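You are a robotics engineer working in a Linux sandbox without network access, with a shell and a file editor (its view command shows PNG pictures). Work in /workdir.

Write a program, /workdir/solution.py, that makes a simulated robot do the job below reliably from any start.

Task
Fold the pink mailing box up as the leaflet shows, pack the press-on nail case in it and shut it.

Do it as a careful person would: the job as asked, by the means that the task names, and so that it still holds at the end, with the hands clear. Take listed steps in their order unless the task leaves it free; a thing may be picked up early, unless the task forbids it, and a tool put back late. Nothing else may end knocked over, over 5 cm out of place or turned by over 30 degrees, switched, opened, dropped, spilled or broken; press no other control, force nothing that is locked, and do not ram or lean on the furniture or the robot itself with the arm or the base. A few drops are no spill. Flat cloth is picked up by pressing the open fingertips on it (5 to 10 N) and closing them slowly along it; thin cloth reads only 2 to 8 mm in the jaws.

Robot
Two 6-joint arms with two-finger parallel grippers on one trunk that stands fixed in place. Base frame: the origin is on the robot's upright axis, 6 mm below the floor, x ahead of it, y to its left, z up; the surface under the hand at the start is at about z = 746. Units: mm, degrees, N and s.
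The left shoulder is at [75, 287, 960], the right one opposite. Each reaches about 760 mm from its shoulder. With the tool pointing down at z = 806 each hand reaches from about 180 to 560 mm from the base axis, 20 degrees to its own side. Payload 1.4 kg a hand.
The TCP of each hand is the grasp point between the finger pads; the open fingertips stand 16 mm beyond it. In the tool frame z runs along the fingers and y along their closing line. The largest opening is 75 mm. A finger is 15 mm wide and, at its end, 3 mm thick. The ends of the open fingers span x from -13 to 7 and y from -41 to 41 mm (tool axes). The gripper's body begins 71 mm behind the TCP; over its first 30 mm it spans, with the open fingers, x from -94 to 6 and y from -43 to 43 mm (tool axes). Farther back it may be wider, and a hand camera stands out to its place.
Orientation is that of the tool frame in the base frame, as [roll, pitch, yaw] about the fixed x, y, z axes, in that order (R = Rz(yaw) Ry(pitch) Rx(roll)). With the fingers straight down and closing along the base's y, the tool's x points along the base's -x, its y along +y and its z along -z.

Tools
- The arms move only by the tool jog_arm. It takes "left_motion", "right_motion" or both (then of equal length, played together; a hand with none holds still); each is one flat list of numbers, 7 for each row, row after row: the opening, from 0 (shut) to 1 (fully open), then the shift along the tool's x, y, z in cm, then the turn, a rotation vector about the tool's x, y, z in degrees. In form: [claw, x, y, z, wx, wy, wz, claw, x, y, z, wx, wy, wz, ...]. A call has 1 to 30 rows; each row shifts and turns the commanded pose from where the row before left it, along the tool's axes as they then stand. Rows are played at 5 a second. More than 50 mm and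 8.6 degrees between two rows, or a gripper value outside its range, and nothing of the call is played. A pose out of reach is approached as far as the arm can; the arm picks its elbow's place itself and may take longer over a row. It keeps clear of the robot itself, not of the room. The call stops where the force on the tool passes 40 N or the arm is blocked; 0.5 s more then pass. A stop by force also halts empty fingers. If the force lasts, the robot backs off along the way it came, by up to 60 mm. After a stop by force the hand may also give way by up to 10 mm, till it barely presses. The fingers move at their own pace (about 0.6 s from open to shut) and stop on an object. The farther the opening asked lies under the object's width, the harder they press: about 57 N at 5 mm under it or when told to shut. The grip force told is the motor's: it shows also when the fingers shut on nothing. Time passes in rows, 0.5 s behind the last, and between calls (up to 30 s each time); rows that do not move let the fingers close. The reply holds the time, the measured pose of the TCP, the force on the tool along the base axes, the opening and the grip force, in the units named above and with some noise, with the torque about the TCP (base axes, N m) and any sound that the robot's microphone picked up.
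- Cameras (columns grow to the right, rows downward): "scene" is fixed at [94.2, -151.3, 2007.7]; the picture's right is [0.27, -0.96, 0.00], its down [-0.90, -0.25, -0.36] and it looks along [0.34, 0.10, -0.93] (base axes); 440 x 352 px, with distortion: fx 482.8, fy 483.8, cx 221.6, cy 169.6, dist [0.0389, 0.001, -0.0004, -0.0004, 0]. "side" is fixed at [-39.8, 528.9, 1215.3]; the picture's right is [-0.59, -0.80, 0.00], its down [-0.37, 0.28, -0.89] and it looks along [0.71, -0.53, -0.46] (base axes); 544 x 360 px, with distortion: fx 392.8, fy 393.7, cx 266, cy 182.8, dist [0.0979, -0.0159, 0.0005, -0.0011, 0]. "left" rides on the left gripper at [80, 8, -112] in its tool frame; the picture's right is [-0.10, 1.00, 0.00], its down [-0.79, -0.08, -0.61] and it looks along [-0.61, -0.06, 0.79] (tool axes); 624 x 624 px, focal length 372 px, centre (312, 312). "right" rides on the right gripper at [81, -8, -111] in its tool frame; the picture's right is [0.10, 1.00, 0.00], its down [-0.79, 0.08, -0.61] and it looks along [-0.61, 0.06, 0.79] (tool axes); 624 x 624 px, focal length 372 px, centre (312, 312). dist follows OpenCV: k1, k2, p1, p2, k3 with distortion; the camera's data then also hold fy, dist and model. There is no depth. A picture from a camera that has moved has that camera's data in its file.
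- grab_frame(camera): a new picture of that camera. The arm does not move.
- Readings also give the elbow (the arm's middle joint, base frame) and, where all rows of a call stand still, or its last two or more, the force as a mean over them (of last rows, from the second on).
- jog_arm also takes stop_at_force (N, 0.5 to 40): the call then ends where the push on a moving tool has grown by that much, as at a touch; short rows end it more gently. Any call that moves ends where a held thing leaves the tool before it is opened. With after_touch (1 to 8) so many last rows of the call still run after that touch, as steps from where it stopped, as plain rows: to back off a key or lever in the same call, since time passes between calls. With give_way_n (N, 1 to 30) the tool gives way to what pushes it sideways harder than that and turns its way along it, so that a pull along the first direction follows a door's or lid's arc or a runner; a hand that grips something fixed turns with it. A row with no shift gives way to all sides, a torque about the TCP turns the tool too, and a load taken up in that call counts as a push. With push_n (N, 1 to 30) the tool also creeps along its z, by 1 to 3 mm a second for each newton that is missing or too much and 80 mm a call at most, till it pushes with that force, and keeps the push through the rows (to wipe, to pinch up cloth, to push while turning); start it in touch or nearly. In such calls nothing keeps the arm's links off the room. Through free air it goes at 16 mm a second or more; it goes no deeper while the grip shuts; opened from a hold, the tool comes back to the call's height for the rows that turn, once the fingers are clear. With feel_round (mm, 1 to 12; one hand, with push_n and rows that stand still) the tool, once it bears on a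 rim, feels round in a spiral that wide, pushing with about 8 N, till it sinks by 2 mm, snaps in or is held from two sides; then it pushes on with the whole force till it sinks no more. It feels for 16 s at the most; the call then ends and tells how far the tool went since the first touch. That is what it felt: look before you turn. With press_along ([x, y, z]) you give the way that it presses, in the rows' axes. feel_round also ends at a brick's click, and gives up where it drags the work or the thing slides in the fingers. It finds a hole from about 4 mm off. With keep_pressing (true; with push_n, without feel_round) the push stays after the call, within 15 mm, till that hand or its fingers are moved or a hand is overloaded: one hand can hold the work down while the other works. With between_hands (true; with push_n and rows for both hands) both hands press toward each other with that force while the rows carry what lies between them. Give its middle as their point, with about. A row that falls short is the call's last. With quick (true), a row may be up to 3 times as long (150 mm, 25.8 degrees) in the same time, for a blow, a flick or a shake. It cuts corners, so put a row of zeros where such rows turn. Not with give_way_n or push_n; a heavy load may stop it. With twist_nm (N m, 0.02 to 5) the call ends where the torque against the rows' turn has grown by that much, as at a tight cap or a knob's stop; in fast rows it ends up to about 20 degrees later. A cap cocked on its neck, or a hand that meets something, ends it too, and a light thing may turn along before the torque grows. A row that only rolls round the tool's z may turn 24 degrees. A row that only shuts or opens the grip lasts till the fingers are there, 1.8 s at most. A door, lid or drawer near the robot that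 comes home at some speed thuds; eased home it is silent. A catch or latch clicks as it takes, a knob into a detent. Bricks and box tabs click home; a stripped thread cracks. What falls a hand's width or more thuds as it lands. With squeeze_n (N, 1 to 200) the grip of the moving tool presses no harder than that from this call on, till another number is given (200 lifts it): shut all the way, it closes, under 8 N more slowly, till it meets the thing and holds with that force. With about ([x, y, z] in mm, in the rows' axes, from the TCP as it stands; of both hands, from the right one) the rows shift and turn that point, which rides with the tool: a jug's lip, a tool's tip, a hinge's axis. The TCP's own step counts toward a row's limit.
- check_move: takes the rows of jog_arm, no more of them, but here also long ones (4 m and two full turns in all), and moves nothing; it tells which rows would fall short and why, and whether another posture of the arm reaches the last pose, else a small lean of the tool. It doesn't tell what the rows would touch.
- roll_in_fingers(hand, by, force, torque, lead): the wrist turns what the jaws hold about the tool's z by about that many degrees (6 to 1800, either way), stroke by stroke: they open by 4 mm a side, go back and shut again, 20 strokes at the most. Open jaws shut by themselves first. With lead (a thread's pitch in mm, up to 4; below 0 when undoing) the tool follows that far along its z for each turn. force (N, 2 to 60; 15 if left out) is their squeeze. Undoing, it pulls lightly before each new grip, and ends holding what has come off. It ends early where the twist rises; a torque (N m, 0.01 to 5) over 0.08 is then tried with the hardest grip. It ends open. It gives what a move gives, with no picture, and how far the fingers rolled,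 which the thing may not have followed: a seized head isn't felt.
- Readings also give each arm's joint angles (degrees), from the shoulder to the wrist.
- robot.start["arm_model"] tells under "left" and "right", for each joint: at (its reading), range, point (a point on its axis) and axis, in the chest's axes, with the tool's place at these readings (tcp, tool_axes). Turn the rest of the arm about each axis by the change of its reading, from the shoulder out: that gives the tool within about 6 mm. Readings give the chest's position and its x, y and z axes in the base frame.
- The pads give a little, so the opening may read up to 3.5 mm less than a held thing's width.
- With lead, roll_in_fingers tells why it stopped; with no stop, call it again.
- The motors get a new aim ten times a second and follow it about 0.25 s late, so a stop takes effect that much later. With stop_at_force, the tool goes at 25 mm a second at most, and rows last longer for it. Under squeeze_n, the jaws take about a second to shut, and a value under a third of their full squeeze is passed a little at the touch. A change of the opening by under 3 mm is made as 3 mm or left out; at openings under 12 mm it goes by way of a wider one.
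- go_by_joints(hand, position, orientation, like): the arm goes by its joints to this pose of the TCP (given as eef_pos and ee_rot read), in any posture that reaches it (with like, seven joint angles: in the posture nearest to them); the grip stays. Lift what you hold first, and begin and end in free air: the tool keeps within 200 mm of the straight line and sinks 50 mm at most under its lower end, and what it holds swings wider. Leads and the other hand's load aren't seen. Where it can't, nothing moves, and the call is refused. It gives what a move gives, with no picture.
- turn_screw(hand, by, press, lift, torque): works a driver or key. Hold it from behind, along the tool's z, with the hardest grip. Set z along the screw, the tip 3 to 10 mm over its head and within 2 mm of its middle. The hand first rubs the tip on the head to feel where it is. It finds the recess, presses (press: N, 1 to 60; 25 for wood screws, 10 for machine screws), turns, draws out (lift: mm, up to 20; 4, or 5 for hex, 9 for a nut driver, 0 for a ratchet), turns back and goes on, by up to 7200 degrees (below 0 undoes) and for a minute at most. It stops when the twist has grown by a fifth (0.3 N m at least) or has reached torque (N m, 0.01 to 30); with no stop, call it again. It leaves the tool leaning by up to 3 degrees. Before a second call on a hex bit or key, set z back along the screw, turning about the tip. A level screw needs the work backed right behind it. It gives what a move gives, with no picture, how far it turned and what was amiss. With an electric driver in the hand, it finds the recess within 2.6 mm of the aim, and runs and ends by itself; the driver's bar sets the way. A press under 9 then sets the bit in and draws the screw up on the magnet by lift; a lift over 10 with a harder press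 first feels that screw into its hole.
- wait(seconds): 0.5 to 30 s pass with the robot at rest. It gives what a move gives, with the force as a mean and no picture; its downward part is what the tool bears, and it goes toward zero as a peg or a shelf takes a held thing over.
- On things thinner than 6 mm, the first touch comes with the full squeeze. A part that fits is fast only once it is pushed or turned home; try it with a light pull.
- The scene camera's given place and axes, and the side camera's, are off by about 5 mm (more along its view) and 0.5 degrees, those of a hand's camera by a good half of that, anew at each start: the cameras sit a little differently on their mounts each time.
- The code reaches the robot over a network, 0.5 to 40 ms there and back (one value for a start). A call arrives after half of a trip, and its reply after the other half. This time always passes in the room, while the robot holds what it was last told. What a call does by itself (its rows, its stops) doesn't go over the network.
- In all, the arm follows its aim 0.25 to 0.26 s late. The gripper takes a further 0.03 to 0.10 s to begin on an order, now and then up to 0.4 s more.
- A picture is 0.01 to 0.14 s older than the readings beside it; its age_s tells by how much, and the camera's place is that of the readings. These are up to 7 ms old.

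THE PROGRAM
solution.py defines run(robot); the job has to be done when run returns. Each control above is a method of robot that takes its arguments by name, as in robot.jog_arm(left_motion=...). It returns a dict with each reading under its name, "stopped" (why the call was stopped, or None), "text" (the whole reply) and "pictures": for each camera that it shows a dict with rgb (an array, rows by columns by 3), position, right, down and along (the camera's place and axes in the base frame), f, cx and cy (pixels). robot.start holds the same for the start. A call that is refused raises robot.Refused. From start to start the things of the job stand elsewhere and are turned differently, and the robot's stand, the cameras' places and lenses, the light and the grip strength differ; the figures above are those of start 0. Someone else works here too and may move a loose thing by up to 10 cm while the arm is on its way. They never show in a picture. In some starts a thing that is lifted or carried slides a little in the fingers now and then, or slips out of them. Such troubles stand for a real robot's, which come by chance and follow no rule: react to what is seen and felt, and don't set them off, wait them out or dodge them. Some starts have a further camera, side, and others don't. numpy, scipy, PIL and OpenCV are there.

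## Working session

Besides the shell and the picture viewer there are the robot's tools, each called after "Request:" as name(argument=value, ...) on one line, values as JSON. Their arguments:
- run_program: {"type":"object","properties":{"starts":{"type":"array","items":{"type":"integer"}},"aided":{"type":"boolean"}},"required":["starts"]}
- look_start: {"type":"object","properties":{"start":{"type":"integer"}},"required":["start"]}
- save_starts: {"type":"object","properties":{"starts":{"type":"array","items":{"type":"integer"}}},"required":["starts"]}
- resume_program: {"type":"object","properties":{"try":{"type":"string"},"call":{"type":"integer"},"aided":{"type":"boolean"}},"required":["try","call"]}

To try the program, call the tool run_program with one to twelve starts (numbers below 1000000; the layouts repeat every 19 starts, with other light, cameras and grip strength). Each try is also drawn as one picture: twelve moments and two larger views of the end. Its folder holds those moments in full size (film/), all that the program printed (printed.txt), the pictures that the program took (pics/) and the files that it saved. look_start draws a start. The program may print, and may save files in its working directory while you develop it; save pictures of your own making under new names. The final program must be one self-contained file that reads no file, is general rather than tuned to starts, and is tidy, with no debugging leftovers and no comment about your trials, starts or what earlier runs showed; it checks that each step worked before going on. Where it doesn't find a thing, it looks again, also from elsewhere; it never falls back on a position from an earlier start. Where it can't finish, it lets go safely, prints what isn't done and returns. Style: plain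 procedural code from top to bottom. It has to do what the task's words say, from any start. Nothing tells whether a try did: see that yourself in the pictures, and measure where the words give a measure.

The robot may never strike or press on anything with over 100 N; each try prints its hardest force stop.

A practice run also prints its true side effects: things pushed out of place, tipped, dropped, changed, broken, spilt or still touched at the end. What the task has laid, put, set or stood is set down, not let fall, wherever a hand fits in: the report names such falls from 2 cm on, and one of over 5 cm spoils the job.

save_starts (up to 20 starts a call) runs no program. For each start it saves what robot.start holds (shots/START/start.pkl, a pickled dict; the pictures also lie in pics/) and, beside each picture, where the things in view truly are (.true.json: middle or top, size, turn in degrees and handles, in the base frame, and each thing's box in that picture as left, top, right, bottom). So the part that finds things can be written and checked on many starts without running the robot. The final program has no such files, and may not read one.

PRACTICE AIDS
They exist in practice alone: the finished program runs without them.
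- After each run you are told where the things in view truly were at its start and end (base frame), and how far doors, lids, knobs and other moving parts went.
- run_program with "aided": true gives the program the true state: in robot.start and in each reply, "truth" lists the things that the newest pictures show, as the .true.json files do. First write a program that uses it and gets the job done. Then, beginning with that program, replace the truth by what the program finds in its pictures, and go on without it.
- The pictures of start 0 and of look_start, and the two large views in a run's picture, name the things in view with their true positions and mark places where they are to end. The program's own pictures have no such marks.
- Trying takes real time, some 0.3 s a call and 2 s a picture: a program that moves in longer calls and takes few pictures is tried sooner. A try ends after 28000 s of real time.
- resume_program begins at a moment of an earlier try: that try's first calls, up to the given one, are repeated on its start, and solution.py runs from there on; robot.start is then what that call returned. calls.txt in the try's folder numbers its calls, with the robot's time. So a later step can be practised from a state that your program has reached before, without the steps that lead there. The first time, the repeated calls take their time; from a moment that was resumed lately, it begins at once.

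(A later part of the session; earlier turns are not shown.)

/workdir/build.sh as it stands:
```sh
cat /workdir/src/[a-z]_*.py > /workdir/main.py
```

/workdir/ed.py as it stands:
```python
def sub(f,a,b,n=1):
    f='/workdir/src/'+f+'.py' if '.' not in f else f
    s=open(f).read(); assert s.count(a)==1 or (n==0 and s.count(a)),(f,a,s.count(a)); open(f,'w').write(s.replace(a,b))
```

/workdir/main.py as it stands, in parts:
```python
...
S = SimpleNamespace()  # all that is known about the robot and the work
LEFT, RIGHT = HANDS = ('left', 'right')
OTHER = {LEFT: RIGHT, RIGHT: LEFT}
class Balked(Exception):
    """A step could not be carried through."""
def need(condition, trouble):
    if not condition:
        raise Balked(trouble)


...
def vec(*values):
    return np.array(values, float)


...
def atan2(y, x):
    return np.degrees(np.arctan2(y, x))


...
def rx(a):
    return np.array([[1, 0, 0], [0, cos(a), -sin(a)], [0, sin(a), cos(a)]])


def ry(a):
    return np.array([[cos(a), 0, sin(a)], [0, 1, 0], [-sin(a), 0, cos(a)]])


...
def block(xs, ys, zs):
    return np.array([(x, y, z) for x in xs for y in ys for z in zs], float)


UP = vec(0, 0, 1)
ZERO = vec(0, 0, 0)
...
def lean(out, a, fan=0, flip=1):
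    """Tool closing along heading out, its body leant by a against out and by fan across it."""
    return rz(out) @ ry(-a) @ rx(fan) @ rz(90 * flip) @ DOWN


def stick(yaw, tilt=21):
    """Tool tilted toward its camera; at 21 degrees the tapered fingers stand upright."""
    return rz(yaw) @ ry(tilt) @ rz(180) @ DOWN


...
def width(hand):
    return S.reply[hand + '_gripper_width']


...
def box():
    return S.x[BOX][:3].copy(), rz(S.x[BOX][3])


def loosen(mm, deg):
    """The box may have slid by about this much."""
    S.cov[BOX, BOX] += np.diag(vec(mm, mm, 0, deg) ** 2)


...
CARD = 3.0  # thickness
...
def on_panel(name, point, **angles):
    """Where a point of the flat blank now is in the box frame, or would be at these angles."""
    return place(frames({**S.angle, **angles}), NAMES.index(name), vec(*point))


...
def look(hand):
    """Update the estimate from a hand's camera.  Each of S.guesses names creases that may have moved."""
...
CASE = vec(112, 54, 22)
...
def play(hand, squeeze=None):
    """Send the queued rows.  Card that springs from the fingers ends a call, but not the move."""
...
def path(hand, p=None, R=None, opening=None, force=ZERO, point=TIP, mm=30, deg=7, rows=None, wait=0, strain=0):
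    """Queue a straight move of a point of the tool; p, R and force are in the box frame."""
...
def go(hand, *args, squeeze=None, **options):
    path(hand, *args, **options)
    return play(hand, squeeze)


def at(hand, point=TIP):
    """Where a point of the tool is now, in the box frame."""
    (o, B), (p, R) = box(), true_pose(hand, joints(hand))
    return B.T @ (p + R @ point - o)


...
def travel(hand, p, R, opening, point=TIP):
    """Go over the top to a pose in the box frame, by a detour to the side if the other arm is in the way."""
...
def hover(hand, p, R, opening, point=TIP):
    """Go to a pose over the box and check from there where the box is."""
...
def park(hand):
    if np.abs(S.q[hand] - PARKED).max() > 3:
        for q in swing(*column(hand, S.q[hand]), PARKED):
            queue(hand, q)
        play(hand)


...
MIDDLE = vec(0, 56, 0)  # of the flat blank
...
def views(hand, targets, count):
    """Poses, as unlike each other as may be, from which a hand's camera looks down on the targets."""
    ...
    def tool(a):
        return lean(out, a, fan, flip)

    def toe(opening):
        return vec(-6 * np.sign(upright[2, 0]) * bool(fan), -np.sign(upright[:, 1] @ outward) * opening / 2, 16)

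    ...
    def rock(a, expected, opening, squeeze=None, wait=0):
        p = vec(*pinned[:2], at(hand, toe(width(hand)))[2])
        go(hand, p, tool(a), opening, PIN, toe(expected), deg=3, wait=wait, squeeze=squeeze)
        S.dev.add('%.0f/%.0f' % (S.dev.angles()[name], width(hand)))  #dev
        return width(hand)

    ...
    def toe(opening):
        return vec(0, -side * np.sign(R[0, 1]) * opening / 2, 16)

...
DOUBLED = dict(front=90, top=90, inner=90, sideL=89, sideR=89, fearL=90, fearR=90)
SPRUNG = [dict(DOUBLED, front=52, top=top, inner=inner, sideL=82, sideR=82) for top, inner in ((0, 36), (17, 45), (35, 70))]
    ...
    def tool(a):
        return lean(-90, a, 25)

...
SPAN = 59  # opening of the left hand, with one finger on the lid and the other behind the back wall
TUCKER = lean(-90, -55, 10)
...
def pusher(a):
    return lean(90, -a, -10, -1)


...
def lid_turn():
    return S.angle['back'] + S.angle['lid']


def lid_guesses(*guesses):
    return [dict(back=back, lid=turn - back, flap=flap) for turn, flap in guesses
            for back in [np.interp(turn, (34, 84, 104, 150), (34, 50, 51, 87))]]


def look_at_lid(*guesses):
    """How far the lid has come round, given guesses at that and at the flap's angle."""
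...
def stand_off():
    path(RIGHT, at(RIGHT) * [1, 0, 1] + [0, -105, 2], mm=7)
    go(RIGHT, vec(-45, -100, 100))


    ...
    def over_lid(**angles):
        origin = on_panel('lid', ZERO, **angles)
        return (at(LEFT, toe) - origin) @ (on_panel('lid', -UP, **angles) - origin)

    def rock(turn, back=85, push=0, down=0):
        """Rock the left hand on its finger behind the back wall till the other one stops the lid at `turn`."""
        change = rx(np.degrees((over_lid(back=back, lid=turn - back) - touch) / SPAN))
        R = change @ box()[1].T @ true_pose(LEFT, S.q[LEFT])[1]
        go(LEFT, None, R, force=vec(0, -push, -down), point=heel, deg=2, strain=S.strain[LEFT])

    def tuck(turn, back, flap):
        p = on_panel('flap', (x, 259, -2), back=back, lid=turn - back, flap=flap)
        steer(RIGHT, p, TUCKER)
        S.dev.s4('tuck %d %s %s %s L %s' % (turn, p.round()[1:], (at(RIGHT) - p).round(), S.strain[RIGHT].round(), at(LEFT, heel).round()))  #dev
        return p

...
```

```bash
cd /workdir && python3 - <<'E'
from ed import sub
sub('f_fold',"""        go(LEFT, vec(62, -61, at(LEFT)[2]),""","""        go(LEFT, vec(65, -61, at(LEFT)[2]),""")
sub('f_fold',"""    travel(LEFT, vec(62, -61, 80), rx(-12) @ ry(4) @ stick(-120, 0), 18)
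    S.guesses = [DOUBLED, *SPRUNG]
    go(LEFT, vec(62, -61, 50), mm=10)
""","""    aside = vec(97, -52, 75)
    S.guesses = [DOUBLED, *SPRUNG]
    travel(LEFT, aside, rx(-12) @ ry(4) @ stick(-120, 0), 18)
    path(LEFT, vec(65, -61, 65), mm=15)
    go(LEFT, vec(65, -61, 50), mm=8)
""")
sub('f_fold',"""    go(LEFT, vec(65, -10, 100))
""","""    path(LEFT, at(LEFT) + 30 * UP)
    path(LEFT, aside)
""")
sub('f_fold',"""            go(hand, at(hand, toe(width(hand))), None, span + 13, -3 * UP, toe(span + 13), rows=3, wait=2)
""","""            release(None, span + 13)
""")
sub('f_fold',"""            go(hand, at(hand, toe(width(hand))), tool(30), 75, -4 * UP, toe(75), rows=6, wait=1)
""","""            release(tool(30), 75)
""")
sub('f_fold',"""    def outer_load():""","""    def release(R, opening):
        p = at(hand, toe(width(hand)))
        path(hand, p, R, None, -4 * UP, toe(width(hand)), rows=3)
        path(hand, p, None, opening, -3 * UP, toe(opening), rows=3, wait=2)
        play(hand)

    def outer_load():""")
sub('g_case',"""    S.cargo = [origin + block((-.5, .5), (-.5, .5), (0, 1)) * (CASE + 4) @ axes.T]
""","""    S.cargo = [] if S.packed else [origin + block((-.5, .5), (-.5, .5), (0, 1)) * (CASE + 4) @ axes.T]
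""")
sub('e_shift',"""            hand = LEFT if box()[0][1] > 0 else RIGHT
            park(OTHER[hand])
            for p, R in views(hand, [ZERO, MIDDLE, 2 * MIDDLE], 2):
                travel(hand, p + (S.height - 120) * UP, R, 75)
""","""            lid_up = S.height == OVER_LID
            hand = RIGHT if lid_up or box()[0][1] < 0 else LEFT
            park(OTHER[hand])
            for p, R in [FRONT_VIEW] if lid_up else views(hand, [ZERO, MIDDLE, 2 * MIDDLE], 2):
                travel(hand, p, R, 75)
""")
sub('e_shift',"""(116, 220), (65, 275)])
""","""(116, 220), (65, 275)])
OVER_TRAY, OVER_LID = 120, 210  # travelling heights
FRONT_VIEW = vec(-45, -110, 105), lean(-90, -55, 10)
""")
sub('z_run',"NO_EDGES, 120, []","NO_EDGES, OVER_TRAY, []")
sub('z_run',"for count in range(4):","for count in range(6):")
sub('h_lid',"for a in (0, 20, 35, 50)], 190","for a in (0, 20, 35, 50)], OVER_LID")
sub('h_lid',"TUCKER = lean(-90, -55, 10)","TUCKER = FRONT_VIEW[1]")
sub('h_lid',"""    go(RIGHT, vec(-45, -100, 100))
""","""    path(RIGHT, FRONT_VIEW[0])
    go(RIGHT, opening=75, wait=2)
""")
sub('h_lid',"    loosen(3, 1)\n","    loosen(6, 2)\n")
sub('h_lid',"""    # The right fingers keep the box from sliding while the lid comes over.
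""","""    def lower_lid():
        for _ in range(4):
            turn = look_at_lid((156, loose), (146, loose), (134, loose))
            if turn > 151:
                return turn, over_lid()
            rock(155, over_lid(), S.angle['back'])
        raise Balked('the lid does not come over')

    def flap_bend():
        _, y, z = at(RIGHT) - on_panel('flap', (0, 240, CARD / 2))
        return 270 + atan2(y, -z) - lid_turn() if z < -10 else 0

    # The right fingers keep the box from sliding while the lid comes over.
    travel(LEFT, *BACK_VIEW, SPAN)
    look(LEFT)
""")
sub('h_lid',"def rock(turn, back=85, push=0, down=0):","def rock(turn, touch, back=85, push=0, down=0):")
sub('h_lid',"""    need(look_at_lid((155, loose), (145, loose)) > 144, 'the lid does not come over')
    touch = over_lid()
    rock(155, S.angle['back'])
    stand_off()
    turn = look_at_lid((155, loose), (145, loose))
    need(turn > 148, 'the lid does not stay down')
""","""    lower_lid()
    stand_off()
    turn, touch = lower_lid()
""")
sub('h_lid',"""    touch, x = over_lid(), at(LEFT, heel)[0]
    path(RIGHT, on_panel('flap', (x, 259, -15)))
    go(RIGHT, on_panel('flap', (x, 259, -3)), rows=3)
    rock(turn - 4, 87)
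""","""    x = at(LEFT, heel)[0]
    path(RIGHT, opening=0, wait=4)
    path(RIGHT, on_panel('flap', (x, 260, -15)))
    go(RIGHT, on_panel('flap', (x, 260, -3)), rows=3)
    rock(turn - 4, touch, 87)
""")
sub('h_lid',"p = on_panel('flap', (x, 259, -2), back=back","p = on_panel('flap', (x, 260, -2), back=back")
sub('h_lid',"""#dev
        return p
""","""#dev
""")
sub('h_lid',"""    for count in range(16):
        rock(goal + (goal > 158), push=min(2.5, 1 + count / 2), down=1)
        p = tuck(goal, 85, 108)
        turn = look_at_lid((goal, 95), (goal - 12, loose))
        need(turn > 152, 'the flap has slipped from the fingers')
        if turn > 166:
            break
        if at(RIGHT)[1] > p[1] - 2.5:
            goal = turn + 2.5
    for share in (1, .6, .3, 0):
        rock(171, 86, 2.5 * share, 2)
""","""    for count in range(24):
        rock(goal + (goal > 158), touch, push=min(2.5, 1 + count / 2), down=1)
        tuck(goal, 85, 116)
        turn = look_at_lid((goal, 80), (goal, 98), (goal - 2, 116), (goal - 12, loose))
        need(turn > 150, 'the flap has slipped from the fingers')
        print('  bend %.0f turn %.1f' % (flap_bend(), turn))  #dev
        if turn > 166 and flap_bend() > 92:
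            break
        goal = max(goal + .7, turn + 2.5) if flap_bend() > 98 else max(158, goal - 1)
    for share in (1, .6, .3, 0):
        rock(171, touch, 86, 2.5 * share, 2)
""")
sub('h_lid',"""    rock(158)
    need(look_at_lid((171, 90), (159, loose + 10)) > 164,""","""    rock(158, touch)
    need(look_at_lid((170, 90), (178, 88), (163, 60), (155, 45)) > 165,""")
sub('h_lid',"""    hover(RIGHT, vec(-45, -100, 100), TUCKER, 0)
""","""    hover(RIGHT, *FRONT_VIEW, 75)
""")
sub('h_lid',"""    path(RIGHT, vec(0, -70, 95))
""","""    path(RIGHT, opening=0, wait=4)
    path(RIGHT, vec(0, -70, 95))
""")
sub('h_lid',"""    go(RIGHT, vec(-45, -100, 100), wait=15)
""","""    path(RIGHT, FRONT_VIEW[0])
    go(RIGHT, opening=75, wait=15)
""")
sub('h_lid',"    hover(LEFT, vec(0, 230, 190), pusher(25), 0)\n","    hover(LEFT, *BACK_VIEW, SPAN)\n")
sub('h_lid',"""LET_GO = (34, 50)""","""BACK_VIEW = vec(0, 230, 190), lean(90, -25, -10, -1)
LET_GO = (34, 50)""")
sub('h_lid',"""    travel(LEFT, *BACK_VIEW, SPAN)
    look(LEFT)
    hover(RIGHT, vec(0, -90, 80), TUCKER, 0)
    S.guesses = lid_guesses(*LET_GO)
    path(RIGHT, stop + [0, -12, 3])
""","""    travel(LEFT, *BACK_VIEW, SPAN)
    look(LEFT)
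    hover(RIGHT, *FRONT_VIEW, 75)
    S.guesses = lid_guesses(*LET_GO)
    path(RIGHT, opening=0, wait=4)
    path(RIGHT, stop + [0, -15, 3])
""")
E
sh build.sh; python3 -c "import dev"; grep -h "MARK s1[67]" runs/092_start{15,16,18}/dev.txt
```

```text
  MARK s16 431
  MARK s17 445
  MARK s16 419
  MARK s17 433
  MARK s16 436
  MARK s17 450
```

Request:
run_program(starts=[9,10,11,12,13,14,17,34,35,37], aided=true)

```text
start 9: the program ran to its end; ended at 1008 s after 458 calls; force stops 0; side effects: none; picture: runs/093_start9/film.png
truly, at the start (base frame, mm): pink mailing box middle [426.0, -8.0, 732.0], turned 30.0 degrees; press-on nail case middle [610.0, -260.0, 741.0], turned 13.0 degrees; pink mailing box inside top [425.0, -6.0, 733.0], turned 30.0 degrees; pink mailing box lid middle [337.0, 145.0, 732.0], turned to 0.0 degrees (shut 90.0, open 0.0); pink mailing box back wall middle [380.0, 71.0, 732.0], turned to -0.0 degrees (shut 90.0, open 0.0); pink mailing box left lid wing middle [251.0, 98.0, 732.0], turned to 0.0 degrees (shut 90.0, open 0.0); pink mailing box left back ear middle [287.0, 16.0, 732.0], turned to 0.0 degrees (shut 90.0, open 0.0); pink mailing box lid flap middle [297.0, 215.0, 732.0], turned to 0.0 degrees (shut 90.0, open 0.0); pink mailing box left side middle [332.0, -62.0, 732.0], turned to 0.0 degrees (shut 90.0, open 0.0); pink mailing box right lid wing middle [421.0, 196.0, 732.0], turned to 0.0 degrees (shut 90.0, open 0.0); pink mailing box right back ear middle [474.0, 124.0, 732.0], turned to 0.0 degrees (shut 90.0, open 0.0); pink mailing box right side middle [519.0, 47.0, 732.0], turned to 0.0 degrees (shut 90.0, open 0.0); pink mailing box front wall middle [471.0, -86.0, 732.0],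 turned to -0.0 degrees (shut 90.0, open 0.0); pink mailing box left front ear middle [379.0, -142.0, 732.0], turned to -0.0 degrees (shut 90.0, open 0.0); pink mailing box wall top middle [484.0, -108.0, 732.0], turned to -0.0 degrees (shut 90.0, open 0.0); pink mailing box right front ear middle [566.0, -34.0, 732.0], turned to -0.0 degrees (shut 90.0, open 0.0)
truly, at the end (base frame, mm): pink mailing box middle [395.0, -4.0, 732.0], turned 18.0 degrees; press-on nail case middle [397.0, -1.0, 744.0], turned 16.0 degrees; pink mailing box inside top [395.0, -3.0, 733.0], turned 18.0 degrees; pink mailing box lid flap middle [319.0, 234.0, 746.0], turned to 54.8 degrees (shut 90.0, open 0.0); pink mailing box right lid wing middle [416.0, 190.0, 748.0], turned to 98.6 degrees (shut 90.0, open 0.0); pink mailing box left lid wing middle [264.0, 141.0, 748.0], turned to 96.2 degrees (shut 90.0, open 0.0); pink mailing box lid middle [341.0, 163.0, 732.0], turned to 0.0 degrees (shut 90.0, open 0.0); pink mailing box left front ear middle [359.0, -85.0, 754.0], turned to 89.5 degrees (shut 90.0, open 0.0); pink mailing box wall top middle [416.0, -67.0, 775.0], turned to 88.3 degrees (shut 90.0, open 0.0); pink mailing box back wall middle [368.0, 82.0, 732.0], turned to -0.0 degrees (shut 90.0, open 0.0); pink mailing box front wall middle [417.0, -70.0, 753.0], turned to 89.3 degrees (shut 90.0, open 0.0); pink mailing box right back ear middle [435.0, 77.0, 754.0], turned to 90.7 degrees (shut 90.0, open 0.0); pink mailing box inner wall middle [415.0, -64.0, 754.0], turned to 90.7 degrees (shut 90.0, open 0.0); pink mailing box left back ear middle [316.0, 38.0, 754.0], turned to 92.1 degrees (shut 90.0, open 0.0); pink mailing box left side middle [313.0, -31.0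, 753.0], turned to 89.0 degrees (shut 90.0, open 0.0); pink mailing box right front ear middle [473.0, -49.0, 754.0], turned to 89.5 degrees (shut 90.0, open 0.0)
truly, parts that move: pink mailing box lid turns from 90 (shut) to 0 (open) degrees: 0 at the start, 0 to 0.3 on the way, 0 at the end; pink mailing box back wall turns from 90 (shut) to 0 (open) degrees: -0 at the start, -0.4 to 0.9 on the way, -0 at the end; pink mailing box left lid wing turns from 90 (shut) to 0 (open) degrees: 0 at the start, 0 to 172 on the way, 96.2 at the end; pink mailing box left back ear turns from 90 (shut) to 0 (open) degrees: 0 at the start, -7.1 to 172 on the way, 92.1 at the end; pink mailing box lid flap turns from 90 (shut) to 0 (open) degrees: 0 at the start, 0 to 106.4 on the way, 54.8 at the end; pink mailing box left side turns from 90 (shut) to 0 (open) degrees: 0 at the start, 0 to 137.4 on the way, 89 at the end; pink mailing box right lid wing turns from 90 (shut) to 0 (open) degrees: 0 at the start, 0 to 172 on the way, 98.6 at the end; pink mailing box right back ear turns from 90 (shut) to 0 (open) degrees: 0 at the start, -7.5 to 172 on the way, 90.7 at the end
Trouble with the front wall: the fingers have missed the front wall
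Trouble with the front wall: it does not look done
Trouble with the front wall: the inner wall does not go over the ears
Trouble with raising the lid: left hand, row 17 (row 17: the arm would meet the robot's body; short by 4.0 mm and 1.0 degrees)
Trouble with raising the lid: left hand, row 17 (row 17: the arm would meet the robot's body; short by 9.0 mm and 2.0 degrees)
end | b -0 l 0 f 55 w 96 99 e 92 91 s 89 89 t 88 [395.  -4. 730.  18.]

start 10: the program ran to its end; ended at 1135 s after 530 calls; force stops 0; side effects: none; picture: runs/093_start10/film.png
truly, at the start (base frame, mm): pink mailing box middle [484.0, -33.0, 749.0], turned 30.0 degrees; press-on nail case middle [634.0, -296.0, 759.0], turned -87.0 degrees; pink mailing box inside top [483.0, -32.0, 751.0], turned 30.0 degrees; pink mailing box left lid wing middle [309.0, 72.0, 749.0], turned to 0.0 degrees (shut 90.0, open 0.0); pink mailing box left back ear middle [345.0, -10.0, 749.0], turned to 0.0 degrees (shut 90.0, open 0.0); pink mailing box lid middle [395.0, 119.0, 749.0], turned to 0.0 degrees (shut 90.0, open 0.0); pink mailing box lid flap middle [354.0, 189.0, 749.0], turned to 0.0 degrees (shut 90.0, open 0.0); pink mailing box back wall middle [438.0, 45.0, 749.0], turned to -0.0 degrees (shut 90.0, open 0.0); pink mailing box left side middle [390.0, -88.0, 749.0], turned to 0.0 degrees (shut 90.0, open 0.0); pink mailing box right lid wing middle [478.0, 171.0, 749.0], turned to 0.0 degrees (shut 90.0, open 0.0); pink mailing box right back ear middle [531.0, 99.0, 749.0], turned to 0.0 degrees (shut 90.0, open 0.0); pink mailing box left front ear middle [437.0, -168.0, 749.0], turned to -0.0 degrees (shut 90.0, open 0.0); pink mailing box right side middle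 [577.0, 21.0, 749.0], turned to 0.0 degrees (shut 90.0, open 0.0); pink mailing box front wall middle [530.0, -112.0, 749.0], turned to -0.0 degrees (shut 90.0, open 0.0); pink mailing box wall top middle [542.0, -133.0, 749.0], turned to -0.0 degrees (shut 90.0, open 0.0)
truly, at the end (base frame, mm): pink mailing box middle [418.0, -12.0, 749.0], turned 16.0 degrees; press-on nail case middle [420.0, -11.0, 762.0], turned -162.0 degrees; pink mailing box inside top [418.0, -10.0, 751.0], turned 16.0 degrees; pink mailing box left front ear middle [378.0, -91.0, 771.0], turned to 89.5 degrees (shut 90.0, open 0.0); pink mailing box wall top middle [436.0, -75.0, 793.0], turned to 83.6 degrees (shut 90.0, open 0.0); pink mailing box front wall middle [437.0, -78.0, 771.0], turned to 89.3 degrees (shut 90.0, open 0.0); pink mailing box back wall middle [399.0, 56.0, 771.0], turned to 87.2 degrees (shut 90.0, open 0.0); pink mailing box inner wall middle [435.0, -72.0, 772.0], turned to 95.4 degrees (shut 90.0, open 0.0); pink mailing box left back ear middle [341.0, 35.0, 771.0], turned to 89.5 degrees (shut 90.0, open 0.0); pink mailing box lid flap middle [434.0, -67.0, 772.0], turned to 85.5 degrees (shut 90.0, open 0.0); pink mailing box left side middle [335.0, -35.0, 771.0], turned to 89.4 degrees (shut 90.0, open 0.0); pink mailing box left lid wing middle [340.0, -29.0, 775.0], turned to 96.3 degrees (shut 90.0, open 0.0); pink mailing box right back ear middle [460.0, 69.0, 771.0], turned to 89.3 degrees (shut 90.0, open 0.0); pink mailing box lid middle [416.0, -5.0, 791.0], turned to 94.1 degrees (shut 90.0, open 0.0); pink mailing box right front ear middle [493.0, -59.0, 771.0], turned to 89.5 degrees (shut 90.0, open 0.0); teal towel middle [537.0, 539.0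, 776.0], its own corners [[451.0, 636.0, 748.0], [554.0, 536.0, 748.0], [669.0, 521.0, 748.0], [484.0, 580.0, 812.0]], 17% lying open
truly, parts that move: pink mailing box left lid wing turns from 90 (shut) to 0 (open) degrees: 0 at the start, 0 to 172 on the way, 96.3 at the end; pink mailing box left back ear turns from 90 (shut) to 0 (open) degrees: 0 at the start, -4.2 to 172 on the way, 89.5 at the end; pink mailing box lid turns from 90 (shut) to 0 (open) degrees: 0 at the start, 0 to 94.1 on the way, 94.1 at the end; pink mailing box lid flap turns from 90 (shut) to 0 (open) degrees: 0 at the start, 0 to 130.8 on the way, 85.5 at the end; pink mailing box back wall turns from 90 (shut) to 0 (open) degrees: -0 at the start, -0.6 to 90.7 on the way, 87.2 at the end; pink mailing box left side turns from 90 (shut) to 0 (open) degrees: 0 at the start, 0 to 136.1 on the way, 89.4 at the end; pink mailing box right lid wing turns from 90 (shut) to 0 (open) degrees: 0 at the start, 0 to 172 on the way, 98.4 at the end; pink mailing box right back ear turns from 90 (shut) to 0 (open) degrees: 0 at the start, -11.6 to 172 on the way, 89.3 at the end
Trouble with raising the lid: left hand, row 1 (row 1: the arm would meet the robot's body; short by 13.0 mm and 0.0 degrees)
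Trouble with raising the lid: left hand, row 1 (row 1: the arm would meet the robot's body; short by 4.0 mm and 0.0 degrees)
Trouble with raising the lid: left hand, row 2 (row 2: the arm would meet the robot's body; short by 20.0 mm and 0.0 degrees)
end | b 87 l 94 f 86 w 96 98 e 90 89 s 89 90 t 84 [418. -12. 748.  16.]

start 11: the program ran to its end; ended at 179 s after 81 calls; force stops 0; side effects: none; picture: runs/093_start11/film.png
truly, at the start (base frame, mm): pink mailing box middle [525.0, 154.0, 745.0], turned 16.0 degrees; press-on nail case middle [633.0, -125.0, 754.0], turned -11.0 degrees; pink mailing box inside top [525.0, 155.0, 746.0], turned 16.0 degrees; pink mailing box left back ear middle [397.0, 211.0, 745.0], turned to 0.0 degrees (shut 90.0, open 0.0); pink mailing box left lid wing middle [382.0, 299.0, 745.0], turned to 0.0 degrees (shut 90.0, open 0.0); pink mailing box left side middle [421.0, 124.0, 745.0], turned to 0.0 degrees (shut 90.0, open 0.0); pink mailing box left front ear middle [447.0, 35.0, 745.0], turned to -0.0 degrees (shut 90.0, open 0.0); pink mailing box back wall middle [501.0, 241.0, 745.0], turned to -0.0 degrees (shut 90.0, open 0.0); pink mailing box lid middle [477.0, 323.0, 745.0], turned to 0.0 degrees (shut 90.0, open 0.0); pink mailing box lid flap middle [455.0, 401.0, 745.0], turned to 0.0 degrees (shut 90.0, open 0.0); pink mailing box inner wall middle [564.0, 19.0, 745.0], turned to 0.0 degrees (shut 90.0, open 0.0); pink mailing box wall top middle [557.0, 42.0, 745.0], turned to -0.0 degrees (shut 90.0, open 0.0); pink mailing box front wall middle [550.0, 66.0, 745.0], turned to -0.0 degrees (shut 90.0, open 0.0); pink mailing box right lid wing middle [571.0, 353.0, 745.0],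 turned to 0.0 degrees (shut 90.0, open 0.0); pink mailing box right back ear middle [605.0, 270.0, 745.0], turned to 0.0 degrees (shut 90.0, open 0.0); pink mailing box right side middle [629.0, 183.0, 745.0], turned to 0.0 degrees (shut 90.0, open 0.0)
truly, at the end (base frame, mm): pink mailing box middle [527.0, 155.0, 745.0], turned 16.0 degrees; press-on nail case middle [633.0, -125.0, 754.0], turned -11.0 degrees; pink mailing box inside top [527.0, 157.0, 746.0], turned 16.0 degrees; pink mailing box left lid wing middle [382.0, 299.0, 745.0], turned to 0.0 degrees (shut 90.0, open 0.0); pink mailing box left back ear middle [398.0, 211.0, 745.0], turned to 0.0 degrees (shut 90.0, open 0.0); pink mailing box lid middle [477.0, 324.0, 745.0], turned to 0.1 degrees (shut 90.0, open 0.0); pink mailing box lid flap middle [454.0, 402.0, 745.0], turned to 0.0 degrees (shut 90.0, open 0.0); pink mailing box back wall middle [501.0, 242.0, 745.0], turned to -0.0 degrees (shut 90.0, open 0.0); pink mailing box left side middle [423.0, 125.0, 745.0], turned to 0.0 degrees (shut 90.0, open 0.0); pink mailing box right lid wing middle [570.0, 355.0, 745.0], turned to 0.1 degrees (shut 90.0, open 0.0); pink mailing box right back ear middle [600.0, 271.0, 759.0], turned to 0.0 degrees (shut 90.0, open 0.0); pink mailing box left front ear middle [450.0, 36.0, 745.0], turned to 0.0 degrees (shut 90.0, open 0.0); pink mailing box right side middle [626.0, 185.0, 759.0], turned to 40.6 degrees (shut 90.0, open 0.0); pink mailing box front wall middle [553.0, 68.0, 745.0], turned to 0.0 degrees (shut 90.0, open 0.0); leaflet middle [707.0, 388.0, 876.0], turned -68.0 degrees
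truly, parts that move: pink mailing box left back ear turns from 90 (shut) to 0 (open) degrees: 0 at the start, 0 to 0 on the way, 0 at the end; pink mailing box left lid wing turns from 90 (shut) to 0 (open) degrees: 0 at the start, 0 to 0 on the way, 0 at the end; pink mailing box left side turns from 90 (shut) to 0 (open) degrees: 0 at the start, 0 to 0 on the way, 0 at the end; pink mailing box left front ear turns from 90 (shut) to 0 (open) degrees: -0 at the start, -0 to -0 on the way, 0 at the end; pink mailing box back wall turns from 90 (shut) to 0 (open) degrees: -0 at the start, -0.1 to -0 on the way, -0 at the end; pink mailing box lid turns from 90 (shut) to 0 (open) degrees: 0 at the start, 0 to 0.2 on the way, 0.1 at the end; pink mailing box lid flap turns from 90 (shut) to 0 (open) degrees: 0 at the start, 0 to 0 on the way, 0 at the end; pink mailing box inner wall turns from 90 (shut) to 0 (open) degrees: 0 at the start, 0 to 0 on the way, -0 at the end
Trouble with the left hand's survey: the box is out of reach
Trouble with the left hand's survey: the box is out of reach
Trouble with the left hand's survey: the box is out of reach
Trouble with the left hand's survey: the box is out of reach
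Trouble with the left hand's survey: the box is out of reach
end | b -0 l 0 f 0 w 0 0 e 0 0 s 0 41 t -0 [527. 155. 744.  17.]

start 12: the program ran to its end; ended at 1022 s after 506 calls; force stops 0; side effects: none; picture: runs/093_start12/film.png
truly, at the start (base frame, mm): pink mailing box middle [442.0, 228.0, 742.0], turned 76.0 degrees; press-on nail case middle [663.0, -12.0, 752.0], turned -56.0 degrees; pink mailing box inside top [440.0, 229.0, 744.0], turned 76.0 degrees; pink mailing box right lid wing middle [291.0, 366.0, 742.0], turned to 0.0 degrees (shut 90.0, open 0.0); pink mailing box lid middle [270.0, 270.0, 742.0], turned to 0.0 degrees (shut 90.0, open 0.0); pink mailing box right back ear middle [380.0, 354.0, 742.0], turned to 0.0 degrees (shut 90.0, open 0.0); pink mailing box back wall middle [354.0, 250.0, 742.0], turned to -0.0 degrees (shut 90.0, open 0.0); pink mailing box lid flap middle [192.0, 289.0, 742.0], turned to 0.0 degrees (shut 90.0, open 0.0); pink mailing box left lid wing middle [245.0, 175.0, 742.0], turned to 0.0 degrees (shut 90.0, open 0.0); pink mailing box right side middle [467.0, 333.0, 742.0], turned to 0.0 degrees (shut 90.0, open 0.0); pink mailing box left back ear middle [329.0, 145.0, 742.0], turned to 0.0 degrees (shut 90.0, open 0.0); pink mailing box left side middle [416.0, 123.0, 742.0], turned to 0.0 degrees (shut 90.0, open 0.0); pink mailing box right front ear middle [557.0, 311.0, 742.0], turned to -0.0 degrees (shut 90.0, open 0.0); pink mailing box front wall middle [530.0, 207.0, 742.0], turned to -0.0 degrees (shut 90.0, open 0.0); leaflet middle [594.0, 493.0, 874.0], turned -55.0 degrees; pink mailing box wall top middle [554.0, 201.0, 742.0], turned to -0.0 degrees (shut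 90.0, open 0.0)
truly, at the end (base frame, mm): pink mailing box middle [433.0, -3.0, 742.0], turned 19.0 degrees; press-on nail case middle [427.0, 7.0, 755.0], turned 18.0 degrees; pink mailing box inside top [433.0, -1.0, 744.0], turned 19.0 degrees; pink mailing box left front ear middle [398.0, -85.0, 764.0], turned to 89.5 degrees (shut 90.0, open 0.0); pink mailing box wall top middle [455.0, -65.0, 786.0], turned to 87.7 degrees (shut 90.0, open 0.0); pink mailing box back wall middle [410.0, 63.0, 764.0], turned to 87.1 degrees (shut 90.0, open 0.0); pink mailing box left back ear middle [353.0, 39.0, 764.0], turned to 89.3 degrees (shut 90.0, open 0.0); pink mailing box left side middle [351.0, -31.0, 764.0], turned to 89.2 degrees (shut 90.0, open 0.0); pink mailing box left lid wing middle [356.0, -25.0, 769.0], turned to 95.8 degrees (shut 90.0, open 0.0); pink mailing box front wall middle [456.0, -68.0, 764.0], turned to 89.3 degrees (shut 90.0, open 0.0); pink mailing box right back ear middle [470.0, 80.0, 764.0], turned to 89.3 degrees (shut 90.0, open 0.0); pink mailing box inner wall middle [454.0, -62.0, 765.0], turned to 91.3 degrees (shut 90.0, open 0.0); pink mailing box lid flap middle [452.0, -57.0, 767.0], turned to 85.9 degrees (shut 90.0, open 0.0); leaflet middle [594.0, 493.0, 874.0], turned -55.0 degrees; pink mailing box lid middle [431.0, 4.0, 785.0], turned to 93.6 degrees (shut 90.0, open 0.0); pink mailing box right front ear middle [511.0, -46.0, 764.0], turned to 89.5 degrees (shut 90.0, open 0.0)
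truly, parts that move: pink mailing box right lid wing turns from 90 (shut) to 0 (open) degrees: 0 at the start, 0 to 172 on the way, 92.6 at the end; pink mailing box lid turns from 90 (shut) to 0 (open) degrees: 0 at the start, -0.1 to 93.6 on the way, 93.6 at the end; pink mailing box right back ear turns from 90 (shut) to 0 (open) degrees: 0 at the start, -23.5 to 172 on the way, 89.3 at the end; pink mailing box back wall turns from 90 (shut) to 0 (open) degrees: -0 at the start, -0.7 to 90.7 on the way, 87.1 at the end; pink mailing box lid flap turns from 90 (shut) to 0 (open) degrees: 0 at the start, 0 to 132.1 on the way, 85.9 at the end; pink mailing box left lid wing turns from 90 (shut) to 0 (open) degrees: 0 at the start, 0 to 172 on the way, 95.8 at the end; pink mailing box right side turns from 90 (shut) to 0 (open) degrees: 0 at the start, 0 to 144.6 on the way, 89.3 at the end; pink mailing box left back ear turns from 90 (shut) to 0 (open) degrees: 0 at the start, -5.8 to 172 on the way, 89.3 at the end
Trouble with the right hand's survey: right hand, row 21 (row 21: the arm would meet the other arm; short by 21.0 mm and 2.0 degrees)
end | b 87 l 94 f 86 w 96 93 e 89 89 s 89 89 t 88 [433.  -3. 740.  19.]

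start 13: the program ran to its end; ended at 950 s after 468 calls; force stops 0; side effects: none; picture: runs/093_start13/film.png
truly, at the start (base frame, mm): pink mailing box middle [491.0, 120.0, 749.0], turned 30.0 degrees; press-on nail case middle [615.0, -239.0, 759.0], turned -152.0 degrees; pink mailing box inside top [490.0, 121.0, 751.0], turned 30.0 degrees; pink mailing box left lid wing middle [317.0, 227.0, 749.0], turned to 0.0 degrees (shut 90.0, open 0.0); pink mailing box left back ear middle [353.0, 145.0, 749.0], turned to 0.0 degrees (shut 90.0, open 0.0); pink mailing box lid middle [403.0, 273.0, 749.0], turned to 0.0 degrees (shut 90.0, open 0.0); pink mailing box back wall middle [446.0, 199.0, 749.0], turned to -0.0 degrees (shut 90.0, open 0.0); pink mailing box lid flap middle [363.0, 343.0, 749.0], turned to 0.0 degrees (shut 90.0, open 0.0); pink mailing box left side middle [397.0, 66.0, 749.0], turned to 0.0 degrees (shut 90.0, open 0.0); pink mailing box right lid wing middle [487.0, 324.0, 749.0], turned to 0.0 degrees (shut 90.0, open 0.0); pink mailing box right back ear middle [540.0, 252.0, 749.0], turned to 0.0 degrees (shut 90.0, open 0.0); pink mailing box left front ear middle [443.0, -14.0, 749.0], turned to -0.0 degrees (shut 90.0, open 0.0); pink mailing box right side middle [585.0, 173.0, 749.0], turned to 0.0 degrees (shut 90.0, open 0.0); pink mailing box front wall middle [536.0, 41.0, 749.0], turned to -0.0 degrees (shut 90.0, open 0.0); pink mailing box wall top middle [548.0, 19.0, 749.0], turned to -0.0 degrees (shut 90.0, open 0.0); pink mailing box inner wall middle [560.0, -2.0, 749.0], turned to 0.0 degrees (shut 90.0, open 0.0)
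truly, at the end (base frame, mm): pink mailing box middle [413.0, -20.0, 749.0], turned 13.0 degrees; press-on nail case middle [415.0, -13.0, 762.0], turned -167.0 degrees; pink mailing box inside top [413.0, -18.0, 751.0], turned 13.0 degrees; pink mailing box left front ear middle [370.0, -98.0, 771.0], turned to 89.5 degrees (shut 90.0, open 0.0); pink mailing box wall top middle [428.0, -84.0, 792.0], turned to 89.3 degrees (shut 90.0, open 0.0); pink mailing box front wall middle [429.0, -88.0, 771.0], turned to 89.3 degrees (shut 90.0, open 0.0); pink mailing box inner wall middle [427.0, -81.0, 771.0], turned to 89.8 degrees (shut 90.0, open 0.0); pink mailing box lid flap middle [426.0, -76.0, 770.0], turned to 84.7 degrees (shut 90.0, open 0.0); pink mailing box left side middle [329.0, -40.0, 771.0], turned to 89.5 degrees (shut 90.0, open 0.0); pink mailing box left lid wing middle [334.0, -33.0, 774.0], turned to 96.2 degrees (shut 90.0, open 0.0); pink mailing box back wall middle [397.0, 48.0, 771.0], turned to 87.3 degrees (shut 90.0, open 0.0); pink mailing box left back ear middle [337.0, 30.0, 771.0], turned to 89.4 degrees (shut 90.0, open 0.0); pink mailing box right back ear middle [458.0, 58.0, 770.0], turned to 89.4 degrees (shut 90.0, open 0.0); pink mailing box lid middle [411.0, -13.0, 790.0], turned to 94.9 degrees (shut 90.0, open 0.0); pink mailing box right front ear middle [485.0, -71.0, 770.0], turned to 89.6 degrees (shut 90.0, open 0.0); leaflet middle [683.0, 327.0, 880.0], turned -51.0 degrees
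truly, parts that move: pink mailing box left lid wing turns from 90 (shut) to 0 (open) degrees: 0 at the start, 0 to 172 on the way, 96.2 at the end; pink mailing box left back ear turns from 90 (shut) to 0 (open) degrees: 0 at the start, -5.4 to 172 on the way, 89.4 at the end; pink mailing box lid turns from 90 (shut) to 0 (open) degrees: 0 at the start, 0 to 94.9 on the way, 94.9 at the end; pink mailing box back wall turns from 90 (shut) to 0 (open) degrees: -0 at the start, -0.6 to 90.7 on the way, 87.3 at the end; pink mailing box lid flap turns from 90 (shut) to 0 (open) degrees: 0 at the start, 0 to 132.3 on the way, 84.7 at the end; pink mailing box left side turns from 90 (shut) to 0 (open) degrees: 0 at the start, 0 to 136.7 on the way, 89.5 at the end; pink mailing box right lid wing turns from 90 (shut) to 0 (open) degrees: 0 at the start, 0 to 172 on the way, 98.5 at the end; pink mailing box right back ear turns from 90 (shut) to 0 (open) degrees: 0 at the start, -29.1 to 172 on the way, 89.4 at the end
end | b 87 l 95 f 85 w 96 98 e 89 89 s 90 91 t 89 [413. -20. 748.  13.]

start 14: the program ran to its end; ended at 1129 s after 544 calls; force stops 0; side effects: none; picture: runs/093_start14/film.png
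truly, at the start (base frame, mm): pink mailing box middle [461.0, 160.0, 749.0], turned 53.0 degrees; press-on nail case middle [627.0, -75.0, 759.0], turned -6.0 degrees; pink mailing box inside top [460.0, 161.0, 751.0], turned 53.0 degrees; pink mailing box lid middle [321.0, 267.0, 749.0], turned to 0.0 degrees (shut 90.0, open 0.0); pink mailing box back wall middle [389.0, 215.0, 749.0], turned to -0.0 degrees (shut 90.0, open 0.0); pink mailing box left lid wing middle [259.0, 190.0, 749.0], turned to 0.0 degrees (shut 90.0, open 0.0); pink mailing box left back ear middle [324.0, 129.0, 749.0], turned to 0.0 degrees (shut 90.0, open 0.0); pink mailing box lid flap middle [256.0, 316.0, 749.0], turned to 0.0 degrees (shut 90.0, open 0.0); pink mailing box right lid wing middle [378.0, 346.0, 749.0], turned to 0.0 degrees (shut 90.0, open 0.0); pink mailing box right back ear middle [455.0, 300.0, 749.0], turned to 0.0 degrees (shut 90.0, open 0.0); pink mailing box left side middle [396.0, 74.0, 749.0], turned to 0.0 degrees (shut 90.0, open 0.0); pink mailing box left front ear middle [470.0, 18.0, 749.0], turned to -0.0 degrees (shut 90.0, open 0.0); pink mailing box right side middle [527.0, 246.0, 749.0], turned to 0.0 degrees (shut 90.0, open 0.0); pink mailing box front wall middle [533.0, 105.0, 749.0], turned to -0.0 degrees (shut 90.0, open 0.0); pink mailing box wall top middle [553.0, 90.0, 749.0], turned to -0.0 degrees (shut 90.0, open 0.0); leaflet middle [526.0, 471.0, 881.0], turned -41.0 degrees
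truly, at the end (base frame, mm): pink mailing box middle [420.0, -21.0, 749.0], turned 17.0 degrees; press-on nail case middle [430.0, -10.0, 762.0], turned 17.0 degrees; pink mailing box inside top [420.0, -19.0, 751.0], turned 17.0 degrees; pink mailing box left front ear middle [383.0, -101.0, 771.0], turned to 89.5 degrees (shut 90.0, open 0.0); leaflet middle [526.0, 471.0, 881.0], turned -41.0 degrees; pink mailing box wall top middle [440.0, -84.0, 793.0], turned to 90.2 degrees (shut 90.0, open 0.0); pink mailing box front wall middle [441.0, -87.0, 771.0], turned to 89.3 degrees (shut 90.0, open 0.0); pink mailing box left side middle [337.0, -46.0, 771.0], turned to 89.6 degrees (shut 90.0, open 0.0); pink mailing box inner wall middle [439.0, -80.0, 771.0], turned to 88.8 degrees (shut 90.0, open 0.0); pink mailing box left lid wing middle [342.0, -40.0, 774.0], turned to 96.1 degrees (shut 90.0, open 0.0); pink mailing box lid flap middle [437.0, -76.0, 770.0], turned to 84.6 degrees (shut 90.0, open 0.0); pink mailing box back wall middle [400.0, 46.0, 771.0], turned to 87.3 degrees (shut 90.0, open 0.0); pink mailing box left back ear middle [341.0, 24.0, 771.0], turned to 89.5 degrees (shut 90.0, open 0.0); pink mailing box right back ear middle [460.0, 61.0, 771.0], turned to 89.4 degrees (shut 90.0, open 0.0); pink mailing box lid middle [418.0, -14.0, 790.0], turned to 95.0 degrees (shut 90.0, open 0.0); pink mailing box right front ear middle [497.0, -66.0, 771.0], turned to 89.5 degrees (shut 90.0, open 0.0)
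truly, parts that move: pink mailing box lid turns from 90 (shut) to 0 (open) degrees: 0 at the start, 0 to 95 on the way, 95 at the end; pink mailing box back wall turns from 90 (shut) to 0 (open) degrees: -0 at the start, -0.6 to 91 on the way, 87.3 at the end; pink mailing box left lid wing turns from 90 (shut) to 0 (open) degrees: 0 at the start, 0 to 172 on the way, 96.1 at the end; pink mailing box left back ear turns from 90 (shut) to 0 (open) degrees: 0 at the start, -14.9 to 172 on the way, 89.5 at the end; pink mailing box lid flap turns from 90 (shut) to 0 (open) degrees: 0 at the start, 0 to 133.5 on the way, 84.6 at the end; pink mailing box right lid wing turns from 90 (shut) to 0 (open) degrees: 0 at the start, 0 to 172 on the way, 96.2 at the end; pink mailing box right back ear turns from 90 (shut) to 0 (open) degrees: 0 at the start, -12.2 to 172 on the way, 89.4 at the end; pink mailing box left side turns from 90 (shut) to 0 (open) degrees: 0 at the start, 0 to 141.5 on the way, 89.6 at the end
Trouble with making room: it does not look done
Trouble with the back ears: it does not look done
Trouble with the back ears: it does not look done
Trouble with the back ears: it does not look done
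end | b 87 l 95 f 85 w 96 96 e 90 89 s 90 90 t 90 [420. -21. 748.  17.]

start 17: the program ran to its end; ended at 954 s after 467 calls; force stops 0; side effects: none; picture: runs/093_start17/film.png
truly, at the start (base frame, mm): pink mailing box middle [476.0, 105.0, 739.0], turned 59.0 degrees; press-on nail case middle [604.0, -135.0, 749.0], turned 54.0 degrees; pink mailing box inside top [474.0, 106.0, 741.0], turned 59.0 degrees; pink mailing box lid middle [325.0, 196.0, 739.0], turned to 0.0 degrees (shut 90.0, open 0.0); pink mailing box right lid wing middle [373.0, 281.0, 739.0], turned to 0.0 degrees (shut 90.0, open 0.0); pink mailing box lid flap middle [255.0, 238.0, 739.0], turned to 0.0 degrees (shut 90.0, open 0.0); pink mailing box back wall middle [398.0, 152.0, 739.0], turned to -0.0 degrees (shut 90.0, open 0.0); pink mailing box left lid wing middle [272.0, 113.0, 739.0], turned to 0.0 degrees (shut 90.0, open 0.0); pink mailing box right back ear middle [454.0, 244.0, 739.0], turned to 0.0 degrees (shut 90.0, open 0.0); pink mailing box left back ear middle [343.0, 59.0, 739.0], turned to 0.0 degrees (shut 90.0, open 0.0); pink mailing box right side middle [531.0, 198.0, 739.0], turned to 0.0 degrees (shut 90.0, open 0.0); pink mailing box left side middle [420.0, 12.0, 739.0], turned to 0.0 degrees (shut 90.0, open 0.0); leaflet middle [620.0, 360.0, 870.0], turned -41.0 degrees; pink mailing box front wall middle [553.0, 58.0, 739.0], turned to -0.0 degrees (shut 90.0, open 0.0); pink mailing box right front ear middle [611.0, 149.0, 739.0], turned to -0.0 degrees (shut 90.0, open 0.0); pink mailing box wall top middle [575.0, 45.0, 739.0], turned to -0.0 degrees (shut 90.0, open 0.0)
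truly, at the end (base frame, mm): pink mailing box middle [421.0, -20.0, 739.0], turned 16.0 degrees; press-on nail case middle [416.0, -14.0, 752.0], turned 20.0 degrees; pink mailing box inside top [420.0, -19.0, 741.0], turned 16.0 degrees; pink mailing box left front ear middle [382.0, -100.0, 761.0], turned to 89.5 degrees (shut 90.0, open 0.0); pink mailing box wall top middle [440.0, -84.0, 783.0], turned to 85.3 degrees (shut 90.0, open 0.0); pink mailing box front wall middle [441.0, -87.0, 761.0], turned to 89.3 degrees (shut 90.0, open 0.0); pink mailing box left side middle [338.0, -45.0, 761.0], turned to 89.1 degrees (shut 90.0, open 0.0); pink mailing box inner wall middle [438.0, -80.0, 762.0], turned to 93.7 degrees (shut 90.0, open 0.0); pink mailing box lid flap middle [437.0, -76.0, 765.0], turned to 86.3 degrees (shut 90.0, open 0.0); pink mailing box left lid wing middle [342.0, -39.0, 766.0], turned to 95.4 degrees (shut 90.0, open 0.0); leaflet middle [620.0, 360.0, 870.0], turned -41.0 degrees; pink mailing box back wall middle [401.0, 47.0, 761.0], turned to 87.1 degrees (shut 90.0, open 0.0); pink mailing box left back ear middle [342.0, 25.0, 761.0], turned to 89.4 degrees (shut 90.0, open 0.0); pink mailing box right back ear middle [462.0, 61.0, 761.0], turned to 89.4 degrees (shut 90.0, open 0.0); pink mailing box lid middle [419.0, -13.0, 782.0], turned to 93.1 degrees (shut 90.0, open 0.0); pink mailing box right front ear middle [497.0, -67.0, 761.0], turned to 89.5 degrees (shut 90.0, open 0.0)
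truly, parts that move: pink mailing box lid turns from 90 (shut) to 0 (open) degrees: 0 at the start, 0 to 93.2 on the way, 93.1 at the end; pink mailing box right lid wing turns from 90 (shut) to 0 (open) degrees: 0 at the start, 0 to 172 on the way, 96.9 at the end; pink mailing box lid flap turns from 90 (shut) to 0 (open) degrees: 0 at the start, 0 to 133.6 on the way, 86.3 at the end; pink mailing box back wall turns from 90 (shut) to 0 (open) degrees: -0 at the start, -0.6 to 90.7 on the way, 87.1 at the end; pink mailing box left lid wing turns from 90 (shut) to 0 (open) degrees: 0 at the start, 0 to 172 on the way, 95.4 at the end; pink mailing box right back ear turns from 90 (shut) to 0 (open) degrees: 0 at the start, -7.4 to 172 on the way, 89.4 at the end; pink mailing box left back ear turns from 90 (shut) to 0 (open) degrees: 0 at the start, -5.7 to 172 on the way, 89.4 at the end; pink mailing box right side turns from 90 (shut) to 0 (open) degrees: 0 at the start, 0 to 137.7 on the way, 89.1 at the end
end | b 87 l 93 f 86 w 95 97 e 89 89 s 89 89 t 85 [421. -20. 738.  16.]

start 34: the program ran to its end; ended at 1058 s after 512 calls; force stops 1, the hardest at 40 N; side effects: none; picture: runs/093_start34/film.png
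truly, at the start (base frame, mm): pink mailing box middle [448.0, 145.0, 751.0], turned 174.0 degrees; press-on nail case middle [606.0, -134.0, 760.0], turned 26.0 degrees; pink mailing box inside top [448.0, 144.0, 752.0], turned 174.0 degrees; pink mailing box right side middle [341.0, 156.0, 751.0], turned to 0.0 degrees (shut 90.0, open 0.0); pink mailing box right front ear middle [350.0, 248.0, 751.0], turned to -0.0 degrees (shut 90.0, open 0.0); pink mailing box front wall middle [457.0, 236.0, 751.0], turned to -0.0 degrees (shut 90.0, open 0.0); pink mailing box right back ear middle [332.0, 66.0, 751.0], turned to 0.0 degrees (shut 90.0, open 0.0); pink mailing box wall top middle [460.0, 261.0, 751.0], turned to -0.0 degrees (shut 90.0, open 0.0); pink mailing box inner wall middle [462.0, 285.0, 751.0], turned to 0.0 degrees (shut 90.0, open 0.0); pink mailing box back wall middle [439.0, 55.0, 751.0], turned to -0.0 degrees (shut 90.0, open 0.0); pink mailing box right lid wing middle [333.0, -23.0, 751.0], turned to 0.0 degrees (shut 90.0, open 0.0); pink mailing box left side middle [556.0, 135.0, 751.0], turned to 0.0 degrees (shut 90.0, open 0.0); pink mailing box left front ear middle [565.0, 227.0, 751.0], turned to -0.0 degrees (shut 90.0, open 0.0); pink mailing box lid middle [431.0, -30.0, 751.0], turned to 0.0 degrees (shut 90.0, open 0.0); pink mailing box left back ear middle [547.0, 45.0, 751.0], turned to 0.0 degrees (shut 90.0, open 0.0); pink mailing box left lid wing middle [528.0, -42.0, 751.0], turned to 0.0 degrees (shut 90.0, open 0.0)
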